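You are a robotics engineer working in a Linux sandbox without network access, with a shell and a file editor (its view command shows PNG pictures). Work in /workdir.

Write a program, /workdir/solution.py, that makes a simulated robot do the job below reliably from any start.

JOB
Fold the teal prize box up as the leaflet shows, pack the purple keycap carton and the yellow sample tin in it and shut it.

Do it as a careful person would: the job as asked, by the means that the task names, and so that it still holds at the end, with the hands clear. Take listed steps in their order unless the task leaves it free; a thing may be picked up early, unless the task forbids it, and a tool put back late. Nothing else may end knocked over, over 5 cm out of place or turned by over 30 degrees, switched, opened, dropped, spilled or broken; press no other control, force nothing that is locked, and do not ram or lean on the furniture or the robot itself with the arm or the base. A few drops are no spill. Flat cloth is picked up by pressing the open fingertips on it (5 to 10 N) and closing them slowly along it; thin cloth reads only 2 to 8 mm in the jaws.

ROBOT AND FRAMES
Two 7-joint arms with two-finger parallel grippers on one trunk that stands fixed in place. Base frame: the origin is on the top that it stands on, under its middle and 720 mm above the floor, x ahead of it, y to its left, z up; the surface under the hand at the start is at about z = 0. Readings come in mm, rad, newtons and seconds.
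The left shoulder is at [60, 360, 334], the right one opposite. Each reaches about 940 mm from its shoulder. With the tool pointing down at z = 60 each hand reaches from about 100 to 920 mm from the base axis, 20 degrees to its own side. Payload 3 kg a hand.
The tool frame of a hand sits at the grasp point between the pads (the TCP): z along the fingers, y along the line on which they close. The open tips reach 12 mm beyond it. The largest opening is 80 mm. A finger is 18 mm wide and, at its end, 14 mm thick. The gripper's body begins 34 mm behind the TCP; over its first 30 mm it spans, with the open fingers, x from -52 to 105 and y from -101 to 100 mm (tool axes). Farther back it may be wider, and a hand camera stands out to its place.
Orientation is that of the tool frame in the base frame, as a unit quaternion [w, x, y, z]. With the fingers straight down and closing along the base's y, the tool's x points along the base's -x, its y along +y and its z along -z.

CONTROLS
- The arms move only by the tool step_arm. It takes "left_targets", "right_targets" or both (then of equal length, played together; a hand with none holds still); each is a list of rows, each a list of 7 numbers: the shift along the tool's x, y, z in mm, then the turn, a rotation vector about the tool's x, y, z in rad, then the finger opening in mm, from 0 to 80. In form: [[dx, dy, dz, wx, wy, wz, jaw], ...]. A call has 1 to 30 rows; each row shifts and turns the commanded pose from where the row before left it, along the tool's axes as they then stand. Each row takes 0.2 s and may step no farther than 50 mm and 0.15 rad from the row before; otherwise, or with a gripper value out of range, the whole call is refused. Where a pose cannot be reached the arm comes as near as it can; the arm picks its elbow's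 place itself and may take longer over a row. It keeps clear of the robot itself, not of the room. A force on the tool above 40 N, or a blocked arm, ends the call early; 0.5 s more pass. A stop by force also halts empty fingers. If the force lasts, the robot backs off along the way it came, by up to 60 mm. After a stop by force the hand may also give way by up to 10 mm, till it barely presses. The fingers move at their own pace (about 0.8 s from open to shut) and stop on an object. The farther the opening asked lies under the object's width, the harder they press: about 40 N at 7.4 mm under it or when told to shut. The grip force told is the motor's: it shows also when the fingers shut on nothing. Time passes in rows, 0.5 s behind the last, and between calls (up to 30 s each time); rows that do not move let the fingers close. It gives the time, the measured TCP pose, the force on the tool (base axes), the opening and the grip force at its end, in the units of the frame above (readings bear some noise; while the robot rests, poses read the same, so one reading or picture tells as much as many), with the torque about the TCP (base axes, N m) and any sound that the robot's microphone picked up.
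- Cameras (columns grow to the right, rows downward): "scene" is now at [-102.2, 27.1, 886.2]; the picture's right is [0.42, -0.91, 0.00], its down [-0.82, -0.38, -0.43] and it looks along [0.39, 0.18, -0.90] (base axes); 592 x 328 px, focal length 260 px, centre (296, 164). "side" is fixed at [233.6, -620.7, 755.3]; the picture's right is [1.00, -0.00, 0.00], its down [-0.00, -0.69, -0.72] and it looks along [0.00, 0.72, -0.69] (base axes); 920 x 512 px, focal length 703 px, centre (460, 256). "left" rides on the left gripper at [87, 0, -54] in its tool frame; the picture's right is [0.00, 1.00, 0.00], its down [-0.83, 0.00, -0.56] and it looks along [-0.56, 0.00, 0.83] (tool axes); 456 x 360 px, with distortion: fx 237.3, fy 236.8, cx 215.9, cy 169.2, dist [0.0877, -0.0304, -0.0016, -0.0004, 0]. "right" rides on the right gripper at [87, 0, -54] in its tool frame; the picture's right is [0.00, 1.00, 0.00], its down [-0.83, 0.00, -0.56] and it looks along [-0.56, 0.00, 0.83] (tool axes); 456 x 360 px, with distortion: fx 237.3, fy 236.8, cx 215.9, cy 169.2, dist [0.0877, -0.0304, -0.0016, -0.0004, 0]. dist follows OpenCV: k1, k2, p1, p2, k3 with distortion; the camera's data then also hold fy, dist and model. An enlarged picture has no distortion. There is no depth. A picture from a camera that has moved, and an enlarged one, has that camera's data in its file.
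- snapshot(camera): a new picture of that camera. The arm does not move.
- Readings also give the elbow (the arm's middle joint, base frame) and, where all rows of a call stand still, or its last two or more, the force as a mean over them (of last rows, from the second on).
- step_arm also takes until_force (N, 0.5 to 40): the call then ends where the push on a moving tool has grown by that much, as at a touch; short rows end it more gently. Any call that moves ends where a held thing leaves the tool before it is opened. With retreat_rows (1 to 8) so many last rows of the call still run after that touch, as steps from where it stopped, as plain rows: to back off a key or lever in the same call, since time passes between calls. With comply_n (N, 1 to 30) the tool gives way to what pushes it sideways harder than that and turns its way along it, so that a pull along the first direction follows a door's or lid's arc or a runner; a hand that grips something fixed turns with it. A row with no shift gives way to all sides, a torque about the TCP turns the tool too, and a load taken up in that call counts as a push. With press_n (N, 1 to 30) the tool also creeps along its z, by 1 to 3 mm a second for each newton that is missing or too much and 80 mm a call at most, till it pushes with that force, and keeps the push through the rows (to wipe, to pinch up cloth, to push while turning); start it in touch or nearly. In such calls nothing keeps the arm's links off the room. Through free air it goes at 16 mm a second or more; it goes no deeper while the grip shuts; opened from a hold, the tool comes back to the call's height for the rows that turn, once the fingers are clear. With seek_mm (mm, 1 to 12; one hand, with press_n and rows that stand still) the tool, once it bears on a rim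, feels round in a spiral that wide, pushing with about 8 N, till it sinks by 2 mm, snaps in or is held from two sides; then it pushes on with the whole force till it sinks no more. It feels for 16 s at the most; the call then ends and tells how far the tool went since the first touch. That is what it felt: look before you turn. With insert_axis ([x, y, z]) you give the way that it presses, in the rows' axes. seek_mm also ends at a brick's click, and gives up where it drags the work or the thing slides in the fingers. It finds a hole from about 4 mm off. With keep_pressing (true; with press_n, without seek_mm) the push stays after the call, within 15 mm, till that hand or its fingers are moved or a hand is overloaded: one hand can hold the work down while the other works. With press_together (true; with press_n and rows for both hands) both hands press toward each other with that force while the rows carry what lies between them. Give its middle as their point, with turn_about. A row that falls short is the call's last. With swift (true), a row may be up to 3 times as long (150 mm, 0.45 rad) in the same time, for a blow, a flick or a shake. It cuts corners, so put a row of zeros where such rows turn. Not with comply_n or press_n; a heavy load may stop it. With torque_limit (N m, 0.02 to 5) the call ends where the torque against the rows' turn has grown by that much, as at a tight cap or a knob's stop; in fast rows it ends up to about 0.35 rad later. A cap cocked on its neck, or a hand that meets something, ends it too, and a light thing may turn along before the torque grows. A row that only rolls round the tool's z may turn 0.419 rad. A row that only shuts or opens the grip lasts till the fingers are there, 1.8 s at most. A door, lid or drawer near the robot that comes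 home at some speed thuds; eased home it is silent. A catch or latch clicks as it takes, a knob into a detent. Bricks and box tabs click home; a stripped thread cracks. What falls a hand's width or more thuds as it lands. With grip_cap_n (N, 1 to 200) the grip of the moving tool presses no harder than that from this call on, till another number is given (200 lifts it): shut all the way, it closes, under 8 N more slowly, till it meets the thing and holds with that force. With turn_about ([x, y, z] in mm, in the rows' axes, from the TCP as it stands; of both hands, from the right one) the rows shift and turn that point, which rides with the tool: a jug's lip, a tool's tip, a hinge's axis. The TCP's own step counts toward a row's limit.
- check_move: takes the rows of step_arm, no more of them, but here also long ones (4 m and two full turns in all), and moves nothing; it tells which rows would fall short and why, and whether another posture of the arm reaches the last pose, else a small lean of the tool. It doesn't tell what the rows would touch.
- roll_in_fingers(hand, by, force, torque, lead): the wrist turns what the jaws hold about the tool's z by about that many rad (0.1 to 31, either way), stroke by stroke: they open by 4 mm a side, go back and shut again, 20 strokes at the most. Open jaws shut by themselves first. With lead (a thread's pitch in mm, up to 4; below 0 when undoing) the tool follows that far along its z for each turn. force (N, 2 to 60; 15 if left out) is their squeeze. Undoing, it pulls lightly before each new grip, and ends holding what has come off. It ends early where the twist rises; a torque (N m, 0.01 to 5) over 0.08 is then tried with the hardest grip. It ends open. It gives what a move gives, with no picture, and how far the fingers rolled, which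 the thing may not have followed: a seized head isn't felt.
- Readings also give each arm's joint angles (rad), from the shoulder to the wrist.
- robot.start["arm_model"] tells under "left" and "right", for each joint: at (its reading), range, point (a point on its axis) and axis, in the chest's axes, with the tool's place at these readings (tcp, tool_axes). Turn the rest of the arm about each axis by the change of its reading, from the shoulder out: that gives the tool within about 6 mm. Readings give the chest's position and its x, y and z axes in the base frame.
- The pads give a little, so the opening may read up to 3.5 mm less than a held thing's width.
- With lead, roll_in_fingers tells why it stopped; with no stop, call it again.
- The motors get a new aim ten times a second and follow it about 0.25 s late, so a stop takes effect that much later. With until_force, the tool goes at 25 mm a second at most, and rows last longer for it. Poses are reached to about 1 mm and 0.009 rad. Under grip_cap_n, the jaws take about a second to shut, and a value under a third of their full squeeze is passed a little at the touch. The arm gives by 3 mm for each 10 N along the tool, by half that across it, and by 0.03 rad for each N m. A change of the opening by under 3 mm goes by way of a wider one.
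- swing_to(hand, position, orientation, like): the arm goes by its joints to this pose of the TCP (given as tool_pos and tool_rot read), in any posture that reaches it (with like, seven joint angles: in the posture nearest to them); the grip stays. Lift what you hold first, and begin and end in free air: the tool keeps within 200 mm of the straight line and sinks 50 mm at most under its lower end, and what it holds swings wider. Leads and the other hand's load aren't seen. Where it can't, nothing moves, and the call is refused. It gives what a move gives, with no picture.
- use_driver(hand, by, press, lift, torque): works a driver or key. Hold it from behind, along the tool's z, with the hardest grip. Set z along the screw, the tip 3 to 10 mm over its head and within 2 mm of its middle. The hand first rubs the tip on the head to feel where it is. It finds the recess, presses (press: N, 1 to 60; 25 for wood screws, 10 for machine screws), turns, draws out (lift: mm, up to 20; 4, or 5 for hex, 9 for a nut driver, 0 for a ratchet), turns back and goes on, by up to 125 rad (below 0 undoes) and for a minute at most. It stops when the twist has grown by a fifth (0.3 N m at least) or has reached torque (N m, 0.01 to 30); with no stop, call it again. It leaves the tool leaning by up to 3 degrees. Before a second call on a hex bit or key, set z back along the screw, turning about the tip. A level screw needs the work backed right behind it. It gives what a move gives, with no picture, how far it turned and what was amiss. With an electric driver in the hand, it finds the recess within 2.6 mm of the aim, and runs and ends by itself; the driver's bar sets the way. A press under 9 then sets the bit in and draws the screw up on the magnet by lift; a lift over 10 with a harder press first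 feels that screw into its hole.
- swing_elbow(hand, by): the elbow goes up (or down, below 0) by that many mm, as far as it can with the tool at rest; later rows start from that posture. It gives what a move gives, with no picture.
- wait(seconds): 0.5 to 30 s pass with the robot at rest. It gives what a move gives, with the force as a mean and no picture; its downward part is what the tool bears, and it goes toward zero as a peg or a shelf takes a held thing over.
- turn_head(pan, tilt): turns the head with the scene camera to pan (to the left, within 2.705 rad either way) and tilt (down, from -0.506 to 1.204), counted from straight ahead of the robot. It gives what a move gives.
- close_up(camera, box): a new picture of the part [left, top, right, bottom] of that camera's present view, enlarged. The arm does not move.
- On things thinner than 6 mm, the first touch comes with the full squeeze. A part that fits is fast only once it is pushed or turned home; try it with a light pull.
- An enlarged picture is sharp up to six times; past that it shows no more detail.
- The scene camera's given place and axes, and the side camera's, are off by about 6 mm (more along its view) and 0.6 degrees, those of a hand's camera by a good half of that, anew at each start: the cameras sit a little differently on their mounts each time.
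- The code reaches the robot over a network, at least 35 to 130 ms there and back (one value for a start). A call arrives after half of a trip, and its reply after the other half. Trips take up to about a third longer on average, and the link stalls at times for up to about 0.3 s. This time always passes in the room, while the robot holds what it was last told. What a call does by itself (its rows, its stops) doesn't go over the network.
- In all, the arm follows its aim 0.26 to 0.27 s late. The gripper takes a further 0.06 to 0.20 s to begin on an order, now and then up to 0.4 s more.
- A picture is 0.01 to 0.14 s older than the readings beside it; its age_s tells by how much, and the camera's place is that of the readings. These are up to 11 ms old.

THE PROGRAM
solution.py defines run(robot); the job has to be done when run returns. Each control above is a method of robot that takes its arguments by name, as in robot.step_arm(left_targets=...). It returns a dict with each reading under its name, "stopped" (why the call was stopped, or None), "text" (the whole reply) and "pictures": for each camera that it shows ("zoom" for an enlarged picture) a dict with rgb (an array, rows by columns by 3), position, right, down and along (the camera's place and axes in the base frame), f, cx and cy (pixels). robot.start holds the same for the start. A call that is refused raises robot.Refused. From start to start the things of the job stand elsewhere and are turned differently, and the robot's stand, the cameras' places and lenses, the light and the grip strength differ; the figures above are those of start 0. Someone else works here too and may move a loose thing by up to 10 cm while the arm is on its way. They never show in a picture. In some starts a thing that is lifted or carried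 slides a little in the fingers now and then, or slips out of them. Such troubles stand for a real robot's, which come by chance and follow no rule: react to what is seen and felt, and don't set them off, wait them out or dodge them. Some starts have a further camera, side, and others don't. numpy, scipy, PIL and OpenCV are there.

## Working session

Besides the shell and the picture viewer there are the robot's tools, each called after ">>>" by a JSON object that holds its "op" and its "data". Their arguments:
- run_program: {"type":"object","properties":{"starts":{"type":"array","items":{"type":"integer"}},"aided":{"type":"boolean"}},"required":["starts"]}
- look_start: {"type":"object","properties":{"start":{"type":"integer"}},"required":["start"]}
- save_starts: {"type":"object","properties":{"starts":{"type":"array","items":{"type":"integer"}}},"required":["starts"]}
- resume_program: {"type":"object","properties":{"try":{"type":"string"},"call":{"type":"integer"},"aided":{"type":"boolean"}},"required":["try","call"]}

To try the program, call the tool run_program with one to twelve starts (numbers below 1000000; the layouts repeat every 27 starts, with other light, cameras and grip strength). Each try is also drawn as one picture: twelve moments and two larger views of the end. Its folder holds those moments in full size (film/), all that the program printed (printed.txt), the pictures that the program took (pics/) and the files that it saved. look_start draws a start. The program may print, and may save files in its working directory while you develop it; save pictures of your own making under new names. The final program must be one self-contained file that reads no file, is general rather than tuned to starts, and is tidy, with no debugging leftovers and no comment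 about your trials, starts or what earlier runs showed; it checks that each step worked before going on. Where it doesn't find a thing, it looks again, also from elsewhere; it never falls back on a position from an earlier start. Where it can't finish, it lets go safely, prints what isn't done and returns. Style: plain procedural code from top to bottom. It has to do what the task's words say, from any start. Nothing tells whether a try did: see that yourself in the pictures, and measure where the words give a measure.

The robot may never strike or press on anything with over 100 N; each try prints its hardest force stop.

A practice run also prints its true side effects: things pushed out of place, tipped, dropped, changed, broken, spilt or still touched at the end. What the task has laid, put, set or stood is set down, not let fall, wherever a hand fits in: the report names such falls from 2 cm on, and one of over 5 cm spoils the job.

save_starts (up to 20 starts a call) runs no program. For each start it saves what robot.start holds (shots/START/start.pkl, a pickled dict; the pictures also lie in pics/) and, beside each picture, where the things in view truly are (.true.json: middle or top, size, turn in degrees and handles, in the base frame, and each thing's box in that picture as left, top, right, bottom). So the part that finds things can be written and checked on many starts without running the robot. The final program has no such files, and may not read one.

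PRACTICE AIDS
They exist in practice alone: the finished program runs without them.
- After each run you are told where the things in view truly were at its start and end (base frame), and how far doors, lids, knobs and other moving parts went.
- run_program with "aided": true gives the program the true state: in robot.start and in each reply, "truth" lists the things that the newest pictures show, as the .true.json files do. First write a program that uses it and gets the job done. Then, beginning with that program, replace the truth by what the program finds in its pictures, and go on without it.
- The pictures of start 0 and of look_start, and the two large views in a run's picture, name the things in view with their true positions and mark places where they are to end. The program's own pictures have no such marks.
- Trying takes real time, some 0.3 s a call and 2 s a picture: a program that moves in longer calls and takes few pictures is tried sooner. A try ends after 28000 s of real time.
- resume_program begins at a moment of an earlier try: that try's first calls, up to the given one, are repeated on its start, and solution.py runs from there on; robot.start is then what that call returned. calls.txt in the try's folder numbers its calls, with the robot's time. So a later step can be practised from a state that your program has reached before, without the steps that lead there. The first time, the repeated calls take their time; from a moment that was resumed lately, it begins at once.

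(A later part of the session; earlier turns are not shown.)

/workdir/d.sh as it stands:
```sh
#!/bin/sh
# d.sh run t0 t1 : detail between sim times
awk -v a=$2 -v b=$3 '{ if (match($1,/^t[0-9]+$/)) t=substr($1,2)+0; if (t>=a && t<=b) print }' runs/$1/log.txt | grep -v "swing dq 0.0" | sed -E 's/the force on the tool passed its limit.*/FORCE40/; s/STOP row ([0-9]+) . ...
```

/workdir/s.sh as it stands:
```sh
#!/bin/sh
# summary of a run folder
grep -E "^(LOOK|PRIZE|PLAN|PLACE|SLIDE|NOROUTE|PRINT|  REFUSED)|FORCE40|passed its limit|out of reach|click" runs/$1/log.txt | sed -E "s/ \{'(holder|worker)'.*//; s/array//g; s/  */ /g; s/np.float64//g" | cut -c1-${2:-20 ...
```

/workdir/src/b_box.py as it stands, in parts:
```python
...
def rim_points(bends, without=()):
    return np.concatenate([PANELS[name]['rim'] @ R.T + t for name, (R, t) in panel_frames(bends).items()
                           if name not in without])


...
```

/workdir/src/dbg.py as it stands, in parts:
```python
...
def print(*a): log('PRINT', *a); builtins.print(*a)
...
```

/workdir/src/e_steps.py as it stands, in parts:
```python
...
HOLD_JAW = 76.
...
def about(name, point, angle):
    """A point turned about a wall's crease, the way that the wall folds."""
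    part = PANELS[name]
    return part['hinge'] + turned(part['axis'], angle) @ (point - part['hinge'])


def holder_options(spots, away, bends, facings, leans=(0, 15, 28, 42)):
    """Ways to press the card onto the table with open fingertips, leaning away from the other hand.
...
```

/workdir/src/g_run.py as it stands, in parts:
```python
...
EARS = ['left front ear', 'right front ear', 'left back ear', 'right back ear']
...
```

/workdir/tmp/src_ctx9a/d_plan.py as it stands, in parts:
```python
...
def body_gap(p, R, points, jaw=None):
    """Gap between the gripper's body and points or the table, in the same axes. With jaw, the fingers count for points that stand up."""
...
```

```bash
cd /workdir; ./s.sh 063_start0 170 | tail -32; grep -n "^PLAN front" runs/063_start0/log.txt | cut -c1-400
```

```text
LOOK 21 hover pic 40 share 1.00 len 504 moved [-2.5 -0.3 -0.1] err [-1.7 -0.1 -0. ] 
LOOK 22 park pic 41 share 0.83 len 1582 moved [ 0.8 0.7 -0.1] err [ 2.2 0.5 -0.1] 
PLAN left front ear 22 t 526.2 [259.3 180. 140. ]
LOOK 23 hover pic 43 share 0.97 len 1050 moved [-1.4 -1.7 0.1] err [ 0.5 -1.4 0. ] 
LOOK 24 park pic 46 share 0.92 len 2562 moved [ 0.1 0. -0.1] err [ 1.3 -0.6 -0.1] {'LFE': (84, 84, 83.4)}
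PLAN left back ear 19 t 596.4 [260.4 180.3 139.9]
LOOK 25 hover pic 48 share 0.81 len 1204 moved [-0.9 2.7 0.2] err [0.4 2.1 0.1] 
LOOK 26 park pic 51 share 0.86 len 2716 moved [0.8 1.2 0.1] err [1.6 1.9 0.1] {'LBE': (85, 85, 83.7)}
PLACE [240. 280. 160.] score 15 effort 146 room 22 free 2171
SLIDE right left side 6 [240. 280. 160.]
LOOK 27 hover pic 52 share 1.00 len 448 moved [-0.9 -0.8 -0. ] err [0.5 0.7 0. ] 
LOOK 28 park pic 53 share 0.94 len 1638 moved [-3. -0.5 -1.2] err [-1.1 0.2 -1.2] 
PLAN front wall 15 t 679.9 [241.9 279.6 159.3]
LOOK 29 hover pic 55 share 0.84 len 1106 moved [ 0.1 -0.7 0.3] err [ 0. -0.3 -0.4] 
LOOK 30 park pic 58 share 0.87 len 2632 moved [-0.3 0. 0.1] err [-0.3 0.1 -0.5] {'FW': (16, 17, 9.2)}
PLACE [280. 280. -10.] score 15 effort 603 room 23 free 1789
SLIDE right left side 15 [280. 280. 20.]
LOOK 31 hover pic 59 share 0.95 len 602 moved [-1. -2.8 0.1] err [-1.2 -2.7 -0.4] 
LOOK 32 park pic 60 share 0.85 len 1134 moved [-0.3 -1.5 -0.6] err [ 0.3 -2.8 -0.6] 
SLIDE right right side 4 [280. 280. -10.]
LOOK 33 hover pic 61 share 1.00 len 476 moved [-1.3 0.4 0.6] err [-0.9 -1.8 0.2] 
LOOK 34 park pic 62 share 0.89 len 1386 moved [-1.1 2.8 -0.5] err [-0.8 0.8 -0.5] 
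PLAN inner wall 16 t 783.5 [279.6 281.9 -10.3]
LOOK 35 hover pic 64 share 0.98 len 574 moved [-0.6 -0.8 0.9] err [-1. -1. 0.5] 
 t835 r [-60.1 -70.7 24.1] e [0. 0. 0.] F [ 0.7 -1.1 3. ] j 8.9 STOP row 3 (right hand): the force on the tool passed its limit 
PRINT inner wall: the right hand was stopped or fell short
 REFUSED swing right [-1.15, -0.3, 0.0, 2.2, 0.0, 1.25, -0.5] [1.316, -0.641, -1.684, 2.882, -0.391, 0.489, 1.456] it found no way there; nothing moved
 REFUSED swing right [-1.15, -0.3, 0.0, 2.2, 0.0, 1.25, -0.5] [-1.117, -0.3, -0.031, 2.201, -0.005, 1.25, -0.496] it found no way there; nothing moved
 REFUSED swing right [-1.15, -0.3, 0.0, 2.2, 0.0, 1.25, -0.5] [-1.117, -0.3, -0.031, 2.201, -0.005, 1.25, -0.496] it found no way there; nothing moved
 REFUSED swing right [-1.15, -0.3, 0.0, 2.2, 0.0, 1.25, -0.5] [-1.117, -0.3, -0.031, 2.201, -0.007, 1.25, -0.494] it found no way there; nothing moved
PRINT Not finished, since the arms have no free way. Not done: inner wall, back wall, left lid wing, right lid wing, lid flap, purple keycap carton, yellow sample tin, li
 REFUSED swing right [-1.15, -0.3, 0.0, 2.2, 0.0, 1.25, -0.5] [-1.117, -0.3, -0.031, 2.201, -0.007, 1.25, -0.494] it found no way there; nothing moved
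394:PLAN front wall 15 t 679.9 [241.9 279.6 159.3] {'holder': ('left', array([  -0., -120.,   -0.]), array([0. , 0.7, 0.7]), array([ 0. ,  0.7, -0.7])), 'worker': ('right', array([   0., -130.,    0.]), array([ 0. ,  0.8, -0.6]), array([ 0. , -0.6, -0.8]))}
```

View /workdir/runs/063_start0/film.png

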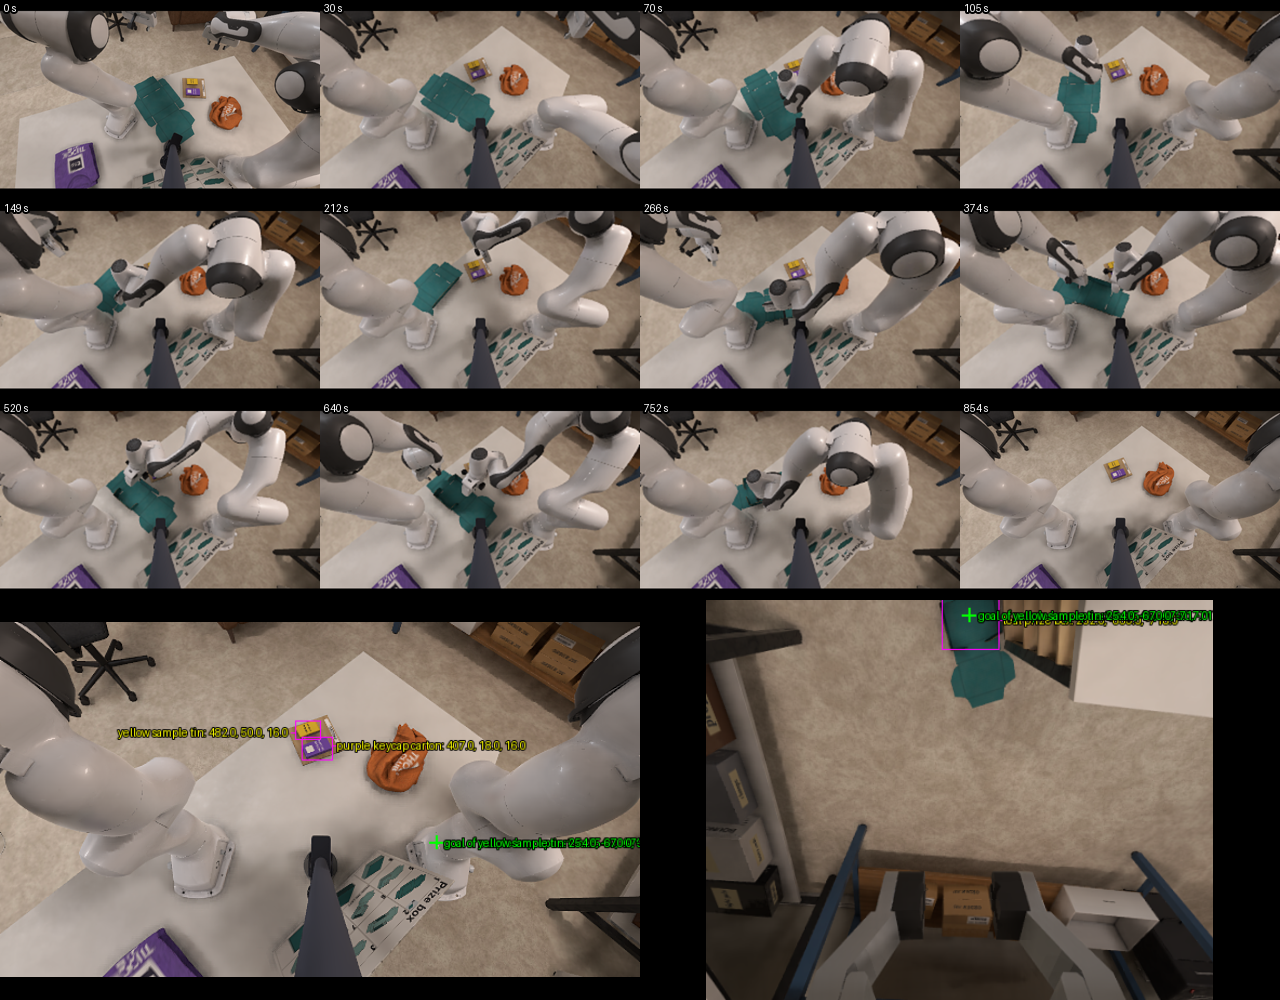

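```bash
cd /workdir && ./d.sh 063_start0 690 715 170; echo ....; ./d.sh 063_start0 795 850 190; ./s.sh 063_start0 170 | grep -B3 -A3 "left hand was stopped"
```

```text
 t691 l [ -0.2 -127.9 105. ] e [-0.2 0.2 0. ] F [ 0.5 -0.5 -0.2] j 76.3 
 t692 r [-89.4 48.3 104.8] e [ 0.1 0.3 -0.2] F [ 0.5 -0.4 -0.4] j 43.9 
LOOK 29 hover pic 55 share 0.84 len 1106 moved [ 0.1 -0.7 0.3] err [ 0. -0.3 -0.4] 
 t694 l [ 0.3 -128.8 41.3] e [ 0.3 -0.7 -0.5] F [ 0.7 1. -0.1] j 76.3 
 t695 l [ -0.2 -128. 21. ] e [-0.2 0.2 -0.8] F [ 0.7 -0.6 0.2] j 76.3 
 t697 l [ 0.1 -128.3 18.3] e [ 0.1 -0.1 0. ] F [-0.3 -1.4 1.1] j 76.3 TOUCH 7
 t698 l [ 0.1 -128.3 17.6] e [ 0.1 -0.1 0. ] F [ 3. -0.8 25.5] j 76.3 
 t699 r [-90.4 63.3 65.3] e [-0.9 0.6 -0.6] F [ 1.1 0.2 -0.9] j 43.9 
 t701 r [-90.5 48.9 46.4] e [-1. 0.9 -0.6] F [ 0.3 0.2 -0.2] j 43.9 
 t703 r [-90. 48.8 46.6] e [-0.5 0.8 -0.4] F [ 1.9 -0.9 -0.1] j 2.4 
 > pinched IW=1 LBE=84 LFE=83 LS=90 RBE=83 RFE=85 RS=82 WT=1 @[[242, 280, 2], 160, 0] 
 t707 r [-90.3 -35.4 128.3] e [-0.8 0.3 0.7] F [0.1 5.2 2.9] j 2.4 
 > tipped BW=-2 FW=52 IW=1 LBE=84 LFE=87 LS=89 RBE=83 RFE=84 RS=82 WT=2 @[[253, 307, 62], 160, 52] 
 t712 r [-90.3 47.9 48.7] e [-0.8 -0.1 1.7] F [-0.9 0.6 2.8] j 2.4 
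 > back BW=-1 FW=1 IW=1 LBE=84 LFE=83 LS=90 RBE=83 RFE=84 RS=82 WT=2 @[[242, 279, 3], 160, 1] 
 t713 r [-89.6 46.8 46.8] e [-0.1 -1.2 -0.2] F [ 0.2 -0.3 0. ] j 29.7 
 > done BW=-1 FW=1 IW=1 LBE=84 LFE=83 LS=80 RBE=83 RFE=84 RS=82 WT=2 @[[242, 279, 3], 160, 1] 
 t714 r [-88.4 47.4 104.6] e [ 1.1 -0.6 -0.4] F [-0. -0.2 -0.7] j 29.7 
 t715 r [-88.3 47.3 104.3] e [ 1.2 -0.7 -0.7] F [-0.4 0.6 0.3] j 29.7 
....
 t796 l [ 89.6 53.8 104.9] e [ 0.1 -0.2 -0.1] F [-0.6 -0.6 0.4] j 44.3 
 t798 r [ -60.3 -239.1 85.2] e [-0.3 -0. 0.2] F [0. 0.3 1.3] j 57.5 
LOOK 35 hover pic 64 share 0.98 len 574 moved [-0.6 -0.8 0.9] err [-1. -1. 0.5] 
 t799 l [89.6 67.2 65.4] e [ 0.1 1.2 -0.4] F [ 0.9 -0.6 0.1] j 44.3 
 t800 l [89.2 53.9 45.4] e [-0.3 -0.1 0.4] F [ 0.4 0.2 -0.6] j 44.3 
 t802 l [89.3 54.2 45.4] e [-0.2 0.2 0.4] F [1.7 0.3 0.4] j 2.5 
 > pinched FW=10 IW=1 LBE=83 LFE=83 LS=80 RBE=83 RFE=84 RS=90 WT=1 @[[279, 283, 2], -10, 0] 
 t804 l [89.8 54.4 45. ] e [0.3 0.4 0. ] F [-2.8 -1.4 21.6] j 2.5 
 t805 r [ -59.7 -238.6 36.9] e [0.3 0.5 0.8] F [0.7 1.1 0. ] j 57.5 
 t806 r [ -59.2 -239.4 16.4] e [ 0.8 -0.3 0.3] F [-0. 0.2 -0.3] j 57.5 
 t807 r [ -59.5 -233. 16.2] e [ 0.5 -1.1 0.1] F [-0.5 -2.3 -0.1] j 57.1 
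 t814 r [ -59.5 -100.8 103.4] e [ 0.5 -0.4 0.3] F [ 1.2 -3.3 2.9] j 57.0 
 t820 r [-60.4 -64.1 58.4] e [-0.4 4.4 10.9] F [-2.1 2.3 19.8] j 58.1 
 t823 r [-60.4 -72.6 36.5] e [-0.4 5.9 12.3] F [ 1.4 6.1 19.8] j 58.6 
 t824 r [-59.3 -54.6 26.9] e [0.7 0.9 2.7] F [ 0.1 -1.4 4.2] j 44.1 
 t825 r [-58. -62.5 26.7] e [2. 2. 2.5] F [3. 3.6 2. ] j 35.5 
 t827 r [-60.4 -71.2 26.3] e [-0.4 -0.7 2.1] F [-1.3 -3.8 3.7] j 9.0 
 > pinched FW=91 IW=124 LBE=83 LFE=90 LS=87 RBE=83 RFE=90 RS=89 WT=55 @[[279, 283, 2], -11, 0] 
 t829 r [-60. -71.4 25.9] e [-0. 1.1 1.7] F [0.1 2.4 2.1] j 9.4 
 > light FW=90 IW=120 LBE=83 LFE=90 LS=88 RBE=83 RFE=90 RS=89 WT=59 @[[280, 283, 2], -10, 0] 
 t832 r [-60.3 -71.3 24.1] e [-0.3 1.2 0. ] F [ 0.7 -5.2 26. ] j 9.6 
 > pressed FW=90 IW=112 LBE=83 LFE=90 LS=88 RBE=83 RFE=90 RS=90 WT=68 @[[280, 283, 1], -10, 0] 
 t834 r [-60.1 -71. 25.1] e [-0.1 1.5 1. ] F [-0.3 2.4 1.8] j 22.6 
 > done FW=90 IW=110 LBE=83 LFE=90 LS=88 RBE=83 RFE=90 RS=90 WT=60 @[[280, 283, 2], -10, 0] 
 t835 r [-60.1 -70.7 24.1] e [0. 0. 0.] F [ 0.7 -1.1 3. ] j 8.9 STOP row 3 FORCE40
PRINT inner wall: the right hand was stopped or fell short
 t836 l [90.4 55.1 44.2] e [ 0. 0. -1.] F [0.6 0.1 0.2] j 25.5 
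 t838 l [ 90.4 55.9 104.5] e [-0. 0.8 -0.5] F [-0.7 -0.5 0.2] j 25.5 
 t839 r [-60.7 -69.9 24.8] e [-0.6 0.8 0.7] F [-0.2 1.3 2.4] j 26.3 
 t840 r [-59.9 -71.7 104.1] e [ 0.3 -1. -0.9] F [ 0.2 -0.2 -0.7] j 26.3 
 REFUSED swing right [-1.15, -0.3, 0.0, 2.2, 0.0, 1.25, -0.5] [1.316, -0.641, -1.684, 2.882, -0.391, 0.489, 1.456] it found no way there; nothing moved
 REFUSED swing right [-1.15, -0.3, 0.0, 2.2, 0.0, 1.25, -0.5] [-1.117, -0.3, -0.031, 2.201, -0.005, 1.25, -0.496] it found no way there; nothing moved
 REFUSED swing right [-1.15, -0.3, 0.0, 2.2, 0.0, 1.25, -0.5] [-1.117, -0.3, -0.031, 2.201, -0.005, 1.25, -0.496] it found no way there; nothing moved
 REFUSED swing right [-1.15, -0.3, 0.0, 2.2, 0.0, 1.25, -0.5] [-1.117, -0.3, -0.031, 2.201, -0.007, 1.25, -0.494] it found no way there; nothing moved
PRINT Not finished, since the arms have no free way. Not done: inner wall, back wall, left lid wing, right lid wing, lid flap, purple keycap carton, yellow sample tin, lid.
 REFUSED swing right [-1.15, -0.3, 0.0, 2.2, 0.0, 1.25, -0.5] [-1.117, -0.3, -0.031, 2.201, -0.007, 1.25, -0.494] it found no way there; nothing moved
SLIDE left [-116. -102. 3.] 4 [260. 300. 80.]
LOOK 3 hover pic 10 share 1.00 len 392 moved [ 0.3 -3. 0.5] err [ 0.6 -1.5 -0.3] 
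 t103 l [-116.9 -100.8 15.5] e [0. 0. 0.] F [ 0.4 -0.2 0.5] j 25.9 STOP row 3 (left hand): the force on the tool passed its limit a 
PRINT sliding the box: the left hand was stopped or fell short
LOOK 4 park pic 11 share 1.00 len 1078 moved [ 1.3 -1.1 0.8] err [ 2.2 -1.2 -0.2] 
PLACE [320. 300. 50.] score 20 effort 165 room 17 free 5038
SLIDE right [-116. -102. 3.] 5 [320. 300. 50.]
```

```bash
cd /workdir && grep -n -i "mean" runs/063_start0/full.txt | sed -n '1,400p' | awk -F: '{print $2":"$3}' | sed -n '1,14p' | cut -c1-150; grep -n -A26 "^t: 835" runs/063_start0/full.txt | cut -c1-260 | grep -v "chest\|elbow\|head"; grep -A22 "^t: 103" runs/063_start0/full.txt | grep -i "stop" | cut -c1-400; cat > tmp/t1.py <<'E'
exec(open('/workdir/tmp/draw.py').read())
bends={'left side':81,'right side':81,**dict.fromkeys(EARS,85)}
walls=rim_points(bends); peak=52
swept = np.array([about('front wall', point, -angle) for point in walls for angle in (5, peak / 2, peak)])
for o in holder_options([-115 * V, -120 * V, -123*V], -V, bends, (V, -V), (22, 32, 42, 50)):
    p,R=o['keys'][1]; g=[body_gap(p,R,s[None],HOLD_JAW) for s in swept]; i=np.argmin(g)
    print(o['spot'],o['cost']*6,R[:,0],round(g[i],1),swept[i],walls[i//3])
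E
python3 tmp/t1.py
```

```text
left_mean force: [0.12, 0.28, 0.0]
right_mean force: [0.05, -0.02, 0.02]
left_mean force: [-0.13, -0.14, -0.04]
right_mean force: [-3.03, -5.15, 14.57]
left_mean force: [0.15, -0.06, 0.09]
right_mean force: [-0.11, 0.25, -0.07]
left_mean force: [-3.21, 2.13, 12.86]
right_mean force: [0.04, 0.09, 0.28]
left_mean force: [0.15, -0.11, -0.05]
right_mean force: [0.22, 0.13, 0.09]
left_mean force: [0.11, 0.06, 0.14]
right_mean force: [-1.65, -4.59, 13.65]
left_mean force: [0.09, -0.01, 0.06]
right_mean force: [-0.29, 0.13, 0.02]
9077:t: 835.1
9078-left_tool_pos: [378.1, 320.1, 45.2]
9079-left_tool_rot: [-0.199, -0.619, 0.742, -0.165]
9080-left_contact_force: [-0.6, -0.2, 2.5]
9081-left_mean force: [-1.23, -0.77, 22.24]
9082-left_wrist_torque: [0.29, 0.02, -0.16]
9083-left_opening: 2.7
9084-left_grip_force: 40.2
9085-left_joint angles: [1.676, -0.658, -2.089, 2.834, -0.478, 0.305, 1.445]
9087-right_tool_pos: [207.8, 222.7, 24.1]
9088-right_tool_rot: [-0.002, 0.996, -0.091, -0.003]
9089-right_contact_force: [0.5, -1.2, 3.0]
9090-right_mean force: [-0.86, -9.58, 23.4]
9091-right_wrist_torque: [0.0, 0.06, -0.03]
9092-right_opening: 8.9
9093-right_grip_force: 40.3
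9094-right_joint angles: [0.51, 0.946, 0.829, 1.913, -1.014, 0.771, -1.025]
9096-right joints allow a turn about the tool's z of: [1.745, -0.524]
9100-stops so far: 2, the hardest at 40 N
9101-stopped in row 3 (right hand): the force on the tool passed its limit at 40 N (the readings are from after the stop); the commanded pose is now the measured one 
9102-
9103-t: 836.5
stops so far: 1, the hardest at 40 N
stopped in row 3 (left hand): the force on the tool passed its limit at 40 N (the readings are from after the stop); the commanded pose is now the measured one 
[  -0. -115.   -0.] 22.0 [0.  0.9 0.4] -4.5 [  48.6 -118.2   33.1] [ 48.6 -77.2  53.8]
[  -0. -115.   -0.] 32.0 [0.  0.8 0.5] -0.7 [  48.6 -118.2   33.1] [ 48.6 -77.2  53.8]
[  -0. -115.   -0.] 42.0 [0.  0.7 0.7] 2.1 [  38.3 -116.2   30.5] [ 38.3 -78.1  50.6]
[  -0. -115.   -0.] 50.0 [0.  0.6 0.8] 3.6 [  38.3 -116.2   30.5] [ 38.3 -78.1  50.6]
[  -0. -115.   -0.] 22.0 [ 0.  -0.9 -0.4] -4.5 [  48.6 -118.2   33.1] [ 48.6 -77.2  53.8]
[  -0. -120.   -0.] 22.0 [0.  0.9 0.4] 0.2 [  48.6 -118.2   33.1] [ 48.6 -77.2  53.8]
[  -0. -120.   -0.] 32.0 [0.  0.8 0.5] 3.4 [  58.9 -120.1   35.7] [ 58.9 -76.4  57. ]
[  -0. -120.   -0.] 42.0 [0.  0.7 0.7] 5.8 [  38.3 -116.2   30.5] [ 38.3 -78.1  50.6]
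[  -0. -120.   -0.] 50.0 [0.  0.6 0.8] 5.9 [ 89.5 -76.5   1.5] [ 89.5 -76.5   1.5]
[  -0. -120.   -0.] 22.0 [ 0.  -0.9 -0.4] 0.2 [  48.6 -118.2   33.1] [ 48.6 -77.2  53.8]
[  -0. -123.   -0.] 22.0 [0.  0.9 0.4] 3.0 [  48.6 -118.2   33.1] [ 48.6 -77.2  53.8]
[  -0. -123.   -0.] 32.0 [0.  0.8 0.5] 5.8 [  58.9 -120.1   35.7] [ 58.9 -76.4  57. ]
[  -0. -123.   -0.] 42.0 [0.  0.7 0.7] 8.0 [  38.3 -116.2   30.5] [ 38.3 -78.1  50.6]
[  -0. -123.   -0.] 50.0 [0.  0.6 0.8] 5.9 [ 89.5 -76.5   1.5] [ 89.5 -76.5   1.5]
[  -0. -123.   -0.] 22.0 [ 0.  -0.9 -0.4] 3.0 [  48.6 -118.2   33.1] [ 48.6 -77.2  53.8]
```

```bash
cd /workdir && for r in 062_start0 062_start5 062_start9 062_start23; do echo $r; grep -A42 "^PLAN inner" runs/$r/log.txt | grep -A30 "> pinched" | grep -v "swing" | sed -E 's/array//g; s/  */ /g; s/ @.*//; s/ (LBE|RBE|LLW|RLW|BW|L|LF)=-?[0-9]+//g' | awk '/^ t/{line=$0; next} {print line, $0}' | head -12 | cut -c1-150; done
```

```text
062_start0
  > pinched FW=27 LFE=84 LS=83 RFE=84 RS=90
 t880 r [ -60.3 -187.6 85.4] e [-0.3 -0.1 2.1] F [ 0.8 -3.2 2.2] j 56.9   > 1 FW=47 IW=3 LFE=84 LS=83 RFE=86 RS=89 WT=3
 t882 r [ -60.4 -142.8 105. ] e [-0.4 0. 0.9] F [ 0.4 -1.4 3.4] j 57.0   > 8 FW=68 IW=8 LFE=85 LS=82 RFE=88 RS=90 WT=9
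 t884 r [ -60.1 -109.2 106. ] e [-0.1 -0.4 0.3] F [-1.8 -1. 1.8] j 57.5   > 15 FW=88 IW=6 LFE=89 LS=82 RFE=90 RS=90 WT=7
 t886 r [-60.9 -95.4 102.7] e [-0.9 -1.7 0.1] F [-1.4 -4.2 0. ] j 57.1   > 22 FW=91 IW=12 LFE=92 LS=82 RFE=93 RS=89 WT=15
 t888 r [-60.4 -77. 95. ] e [-0.4 -1.4 -0.5] F [-1.9 -3.8 1.1] j 56.7   > 29 FW=91 IW=12 LFE=95 LS=82 RFE=104 RS=89 WT=38
 t890 r [-60.3 -63.3 80.1] e [-0.3 -0.3 1. ] F [ 0.6 -4.1 2.7] j 57.3   > 36 FW=91 IW=14 LFE=99 LS=84 RFE=104 RS=89 WT=62
 t892 r [-60.5 -61.2 65.5] e [-0.5 1.1 4. ] F [ 2.6 -3.3 11.3] j 57.3   > 43 FW=91 IW=32 LFE=98 LS=86 RFE=101 RS=89 WT=67
 t894 r [-60.5 -68.3 48.4] e [-0.5 1.8 3. ] F [-0.5 1.1 5.1] j 57.7   > 50 FW=89 IW=40 LFE=91 LS=90 RFE=90 RS=90 WT=93
 t896 r [-58.9 -75.5 32.3] e [1.1 1.9 1.8] F [-0.3 2.3 2.4] j 57.9   > 57 FW=89 IW=61 LFE=90 LS=90 RFE=90 RS=90 WT=96
 t897 r [-59.2 -75.8 27.3] e [0.8 2.7 3.1] F [0. 3.8 5.7] j 58.0   > 64 FW=89 IW=64 LFE=90 LS=90 RFE=90 RS=90 WT=96
 t902 r [-60.8 -69.6 26.2] e [-0.8 0.9 2. ] F [-0.6 4.8 2.1] j 9.2   > pinched FW=90 IW=105 LFE=90 LS=89 RFE=90 RS=89 WT=75
062_start5
  > pinched FW=24 IW=1 LFE=85 LS=90 RFE=84 RS=76 WT=1
 t700 l [ 59.9 -203.6 67. ] e [-0.1 0.1 -0.4] F [ 0. -1.1 -0.5] j 57.6   > 1 FW=47 IW=3 LFE=87 LS=90 RFE=84 RS=76 WT=4
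 t702 l [ 59.4 -164.9 97.4] e [-0.6 -0.3 0.4] F [-0.1 -2.3 2.7] j 57.1   > 8 FW=62 IW=7 LFE=88 LS=90 RFE=84 RS=76 WT=8
 t704 l [ 59.8 -121.6 106.8] e [-0.2 0.1 0. ] F [-0.8 -2.1 0.3] j 57.4   > 15 FW=85 IW=6 LFE=89 LS=90 RFE=88 RS=76 WT=7
 t706 l [ 60. -102.9 103.8] e [ 0. -0.5 0.7] F [-0.6 -3.4 3.3] j 57.3   > 22 FW=91 IW=12 LFE=90 LS=90 RFE=92 RS=76 WT=14
 t708 l [ 60.5 -86.1 100. ] e [ 0.5 -1.5 -0.1] F [ 1.2 -5.5 0. ] j 57.2   > 29 FW=91 IW=13 LFE=103 LS=90 RFE=97 RS=77 WT=32
 t710 l [ 59.7 -67.7 89.1] e [-0.3 -0.4 0.6] F [ 0.2 -4.3 0.6] j 57.0   > 36 FW=91 IW=12 LFE=107 LS=90 RFE=102 RS=80 WT=54
 t712 l [ 59.9 -61.7 72.2] e [-0.1 0.2 0.9] F [ 0.7 -1.6 2.9] j 57.7   > 43 FW=91 IW=13 LFE=106 LS=90 RFE=106 RS=86 WT=73
 t714 l [ 59.5 -63.3 57.5] e [-0.5 1.4 3.3] F [1. 0.4 7.8] j 57.8   > 50 FW=91 IW=24 LFE=100 LS=91 RFE=102 RS=91 WT=84
 t716 l [ 59.2 -74. 41.4] e [-0.8 1.8 1.4] F [-1.6 1.3 3.4] j 58.1   > 57 FW=90 IW=42 LFE=90 LS=90 RFE=91 RS=90 WT=97
 t718 l [ 59.8 -77.5 25.2] e [-0.2 1. 1. ] F [-0.7 1.1 2.5] j 58.0   > 64 FW=90 IW=58 LFE=90 LS=90 RFE=90 RS=90 WT=97
 t723 l [ 59.1 -73.1 26.1] e [-0.9 -2.6 1.9] F [-0.3 -7.4 5.2] j 8.9   > pinched FW=90 IW=109 LFE=90 LS=90 RFE=90 RS=88 WT=71
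062_start9
  > pinched FW=26 IW=1 LFE=84 LS=90 RFE=82 RS=77 WT=1
 t762 l [ 59.9 -193. 78.9] e [-0.1 0.3 0.6] F [ 2.1 -2.1 2. ] j 57.4   > 1 FW=49 IW=3 LFE=86 LS=89 RFE=82 RS=77 WT=4
 t764 l [ 59.8 -151.7 102.6] e [-0.2 -1.4 0.3] F [-0.6 -1.5 0.6] j 57.4   > 8 FW=68 IW=6 LFE=88 LS=89 RFE=83 RS=77 WT=7
 t766 l [ 60.1 -111.2 106.6] e [ 0.1 -0.1 0.3] F [ 0.6 -1.8 1.7] j 57.4   > 15 FW=90 IW=6 LFE=90 LS=89 RFE=90 RS=77 WT=7
 t768 l [ 60.1 -98.6 102.8] e [ 0.1 -2. -0.1] F [ 2. -3.5 0.3] j 56.8   > 22 FW=91 IW=13 LFE=93 LS=89 RFE=93 RS=77 WT=17
 t770 l [ 60.6 -80.9 96.4] e [ 0.6 -2.4 -0.9] F [ 0.1 -3.6 1.1] j 57.0   > 29 FW=91 IW=14 LFE=107 LS=89 RFE=98 RS=78 WT=36
 t772 l [ 59.7 -65.6 82.5] e [-0.3 -1.8 0.1] F [-0.9 -4. 2.5] j 56.8   > 36 FW=91 IW=13 LFE=107 LS=90 RFE=104 RS=82 WT=61
 t774 l [ 59.8 -61.9 65.9] e [-0.2 -0.1 1.8] F [ 0.3 -2.8 6.4] j 57.1   > 43 FW=91 IW=13 LFE=105 LS=90 RFE=107 RS=89 WT=81
 t776 l [ 59.7 -67.7 48.6] e [-0.3 0.8 1.1] F [-0.3 0.8 3.5] j 57.7   > 50 FW=90 IW=40 LFE=90 LS=90 RFE=92 RS=89 WT=88
 t778 l [ 60. -75.5 35.8] e [0. 1.3 2.1] F [-0.1 2.6 2.3] j 57.8   > 57 FW=90 IW=51 LFE=90 LS=90 RFE=91 RS=90 WT=97
 t780 l [ 59.9 -77.7 25.9] e [-0.1 0.8 1.7] F [-1. 2. 2.7] j 57.8   > 64 FW=90 IW=60 LFE=90 LS=90 RFE=90 RS=90 WT=97
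 t785 l [ 60.7 -72.7 25.3] e [ 0.7 -2.2 1.1] F [ 0.6 -4.5 6.6] j 9.0   > pinched FW=90 IW=108 LFE=90 LS=90 RFE=90 RS=88 WT=72
062_start23
  > pinched FW=20 IW=1 LFE=86 LS=90 RFE=81 RS=76 WT=1
 t1019 l [ 60.4 -196.9 76. ] e [ 0.4 -0.9 0.3] F [ 1.9 -3.1 3.4] j 57.1   > 1 FW=37 IW=5 LFE=86 LS=90 RFE=81 RS=76 WT=6
 t1021 l [ 59.8 -154.6 102.4] e [-0.2 -0.6 1.3] F [ 0.7 -2.2 2.4] j 57.5   > 8 FW=59 IW=9 LFE=88 LS=90 RFE=81 RS=76 WT=10
 t1023 l [ 59.5 -113.3 106.4] e [-0.5 -0.8 -0.1] F [-0. -1.3 1.7] j 57.3   > 15 FW=85 IW=6 LFE=89 LS=90 RFE=88 RS=75 WT=8
 t1025 l [ 60.3 -99.1 103.1] e [ 0.3 -0.7 0.1] F [ 0.8 -2.8 -0.5] j 57.1   > 22 FW=91 IW=10 LFE=90 LS=90 RFE=92 RS=75 WT=12
 t1027 l [ 60.7 -82. 98.3] e [ 0.7 -1.8 0.1] F [ 2.4 -4.4 0.6] j 56.7   > 29 FW=91 IW=13 LFE=108 LS=90 RFE=97 RS=76 WT=30
 t1029 l [ 59.7 -65. 85.8] e [-0.3 -0.7 1.5] F [-0.5 -4.4 2.8] j 56.6   > 36 FW=91 IW=13 LFE=108 LS=90 RFE=104 RS=80 WT=55
 t1031 l [ 60. -61.5 67.9] e [-0. 0.1 1.3] F [ 0.6 -1.3 6.2] j 57.5   > 43 FW=91 IW=12 LFE=105 LS=90 RFE=107 RS=88 WT=80
 t1033 l [ 60.4 -66. 50.3] e [0.4 1.1 0.7] F [1.3 0.5 4.7] j 58.2   > 50 FW=90 IW=38 LFE=90 LS=90 RFE=92 RS=89 WT=92
 t1035 l [ 60.3 -74.7 38.2] e [0.3 1.5 1.3] F [-0.9 2.8 5. ] j 58.3   > 57 FW=89 IW=59 LFE=90 LS=90 RFE=90 RS=90 WT=96
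 t1036 l [ 59.1 -76.5 26.3] e [-0.9 2. 2.1] F [0.4 6. 9.8] j 59.0   > 64 FW=89 IW=64 LFE=90 LS=90 RFE=90 RS=90 WT=96
 t1041 l [ 60.4 -69.5 25.1] e [0.4 1. 0.9] F [ 2.5 -0.2 -0.1] j 9.5   > pinched FW=90 IW=108 LFE=90 LS=90 RFE=90 RS=88 WT=72
```

```bash
cd /workdir && cat src/x_exp.py; sed -n 1,30p src/x_common.py; for r in 063_start0 062_start0 062_start23 062_start5; do t=$(grep "^PLAN inner" runs/$r/log.txt | head -1 | awk '{print $6}'); echo $r $t; awk -v t=$t '{for(i=1;i<=NF;i++) if ($i+0>t-3 && $i+0<t+16 && i>1 && $i ~ /\./) {print; break}}' runs/$r/calls.txt | head -14 | cut -c1-90; done
```

```text
SURVEY = np.array([[0.1, -0.8, 0., 2.45, 0., 1.5, -1.47], [0.45, -0.2, 0., 2., 0., 1.35, -2.75], [-0.8, -0.23, 0., 2., 0., 1.35, -3.3]])


def run(robot):
    import pickle
    t0 = time.time()
    state['robot'] = robot
    note(robot.start)
    state['aim'] = {hand: tool_pose(hand) for hand in HANDS}
    state['jaw'] = {hand: 80. for hand in HANDS}
    state['bends'] = {}; state['pose'] = np.zeros(3)
    map_room(270. * (CELLS[..., 0] > 380), np.ones(SHAPE[:2], bool))
    for hand in HANDS:
        rise(hand, 400)
    park()
    data = []
    note(robot.turn_head(pan=0., tilt=1.2))
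    data.append(note(robot.snapshot(camera='scene')))
    for hand in HANDS:
        for q in SURVEY:
            travel({hand: q})
            data.append(note(robot.snapshot(camera=hand)))
        park()
    data.append(note(robot.close_up(camera='scene', box=[200, 120, 400, 231])))
    data.append(note(robot.close_up(camera='scene', box=[220, 100, 380, 260])))
    pickle.dump(data, open('survey.pkl', 'wb'))
    print('real', time.strftime('%X', time.gmtime(t0)), time.time() - t0, time.process_time())


def begin(robot, start):
    import json
    state['robot'] = robot
    note(robot.start)
    state['aim'] = {hand: tool_pose(hand) for hand in HANDS}
    state['jaw'] = {hand: float(np.clip(round(reading(hand, 'opening').item()), 0, 80)) for hand in HANDS}
    things = {}
    for c in ['scene', 'side', 'left', 'right']:
        for t in json.load(open(f'/workdir/shots/{start}/pics/000_{c}.true.json'))['things']: things[t['name']] = t
    map_room(*true_room(things, FAMILY[start])); state['things'] = things; state['start'] = start
    state['bends'] = true_bends()
    state['pose'] = np.array([*things['teal prize box']['centre'][:2], np.radians(things['teal prize box']['yaw'])])
    if '' in TRUE: state['pose'] = true_pose()


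def see(cam='scene'):
    state.setdefault('cams', {})[cam] = note(state['robot'].snapshot(camera=cam))['pictures'][cam]
    state['pose'] = true_pose(); state['bends'].update(true_bends())
    if cam == 'scene' and 'side' in state['cams']: see('side')
    else: ang('SEE')


def find_place(steps, limit=500):
    effort, before, room = pose_graph(state['bends'])
    free = np.nonzero((room > 10) & np.isfinite(effort))[0]
    free = np.random.default_rng(0).permutation(free)[:limit]
    total = np.full(len(free), 99.)
    for step in steps:
063_start0 783.5
428 780.6 s swing_to
429 783.5 s swing_to
430 783.5 s close_up
431 786.8 s swing_to
432 789.6 s swing_to
433 793.2 s swing_to
434 795.1 s swing_to
435 796.3 s step_arm
436 797.5 s step_arm
437 797.5 s snapshot
438 797.6 s snapshot
439 798.8 s step_arm
062_start0 853.4
447 850.8 s swing_to
448 853.4 s swing_to
449 853.5 s close_up
450 857.8 s swing_to
451 860.8 s swing_to
452 863.0 s swing_to
453 865.2 s swing_to
454 866.2 s step_arm
455 867.4 s step_arm
456 867.4 s snapshot
457 867.6 s snapshot
458 868.7 s step_arm
062_start23 991.0
534 988.9 s swing_to
535 991.0 s swing_to
536 997.9 s swing_to
537 1000.3 s swing_to
538 1002.5 s swing_to
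539 1004.5 s swing_to
540 1005.5 s step_arm
541 1006.7 s step_arm
542 1006.8 s snapshot
062_start5 673.6
351 673.6 s swing_to
352 673.7 s close_up
353 677.0 s swing_to
354 679.7 s swing_to
355 682.1 s swing_to
356 684.3 s swing_to
357 685.6 s step_arm
358 686.8 s step_arm
359 686.9 s snapshot
360 687.0 s snapshot
361 688.4 s step_arm
```

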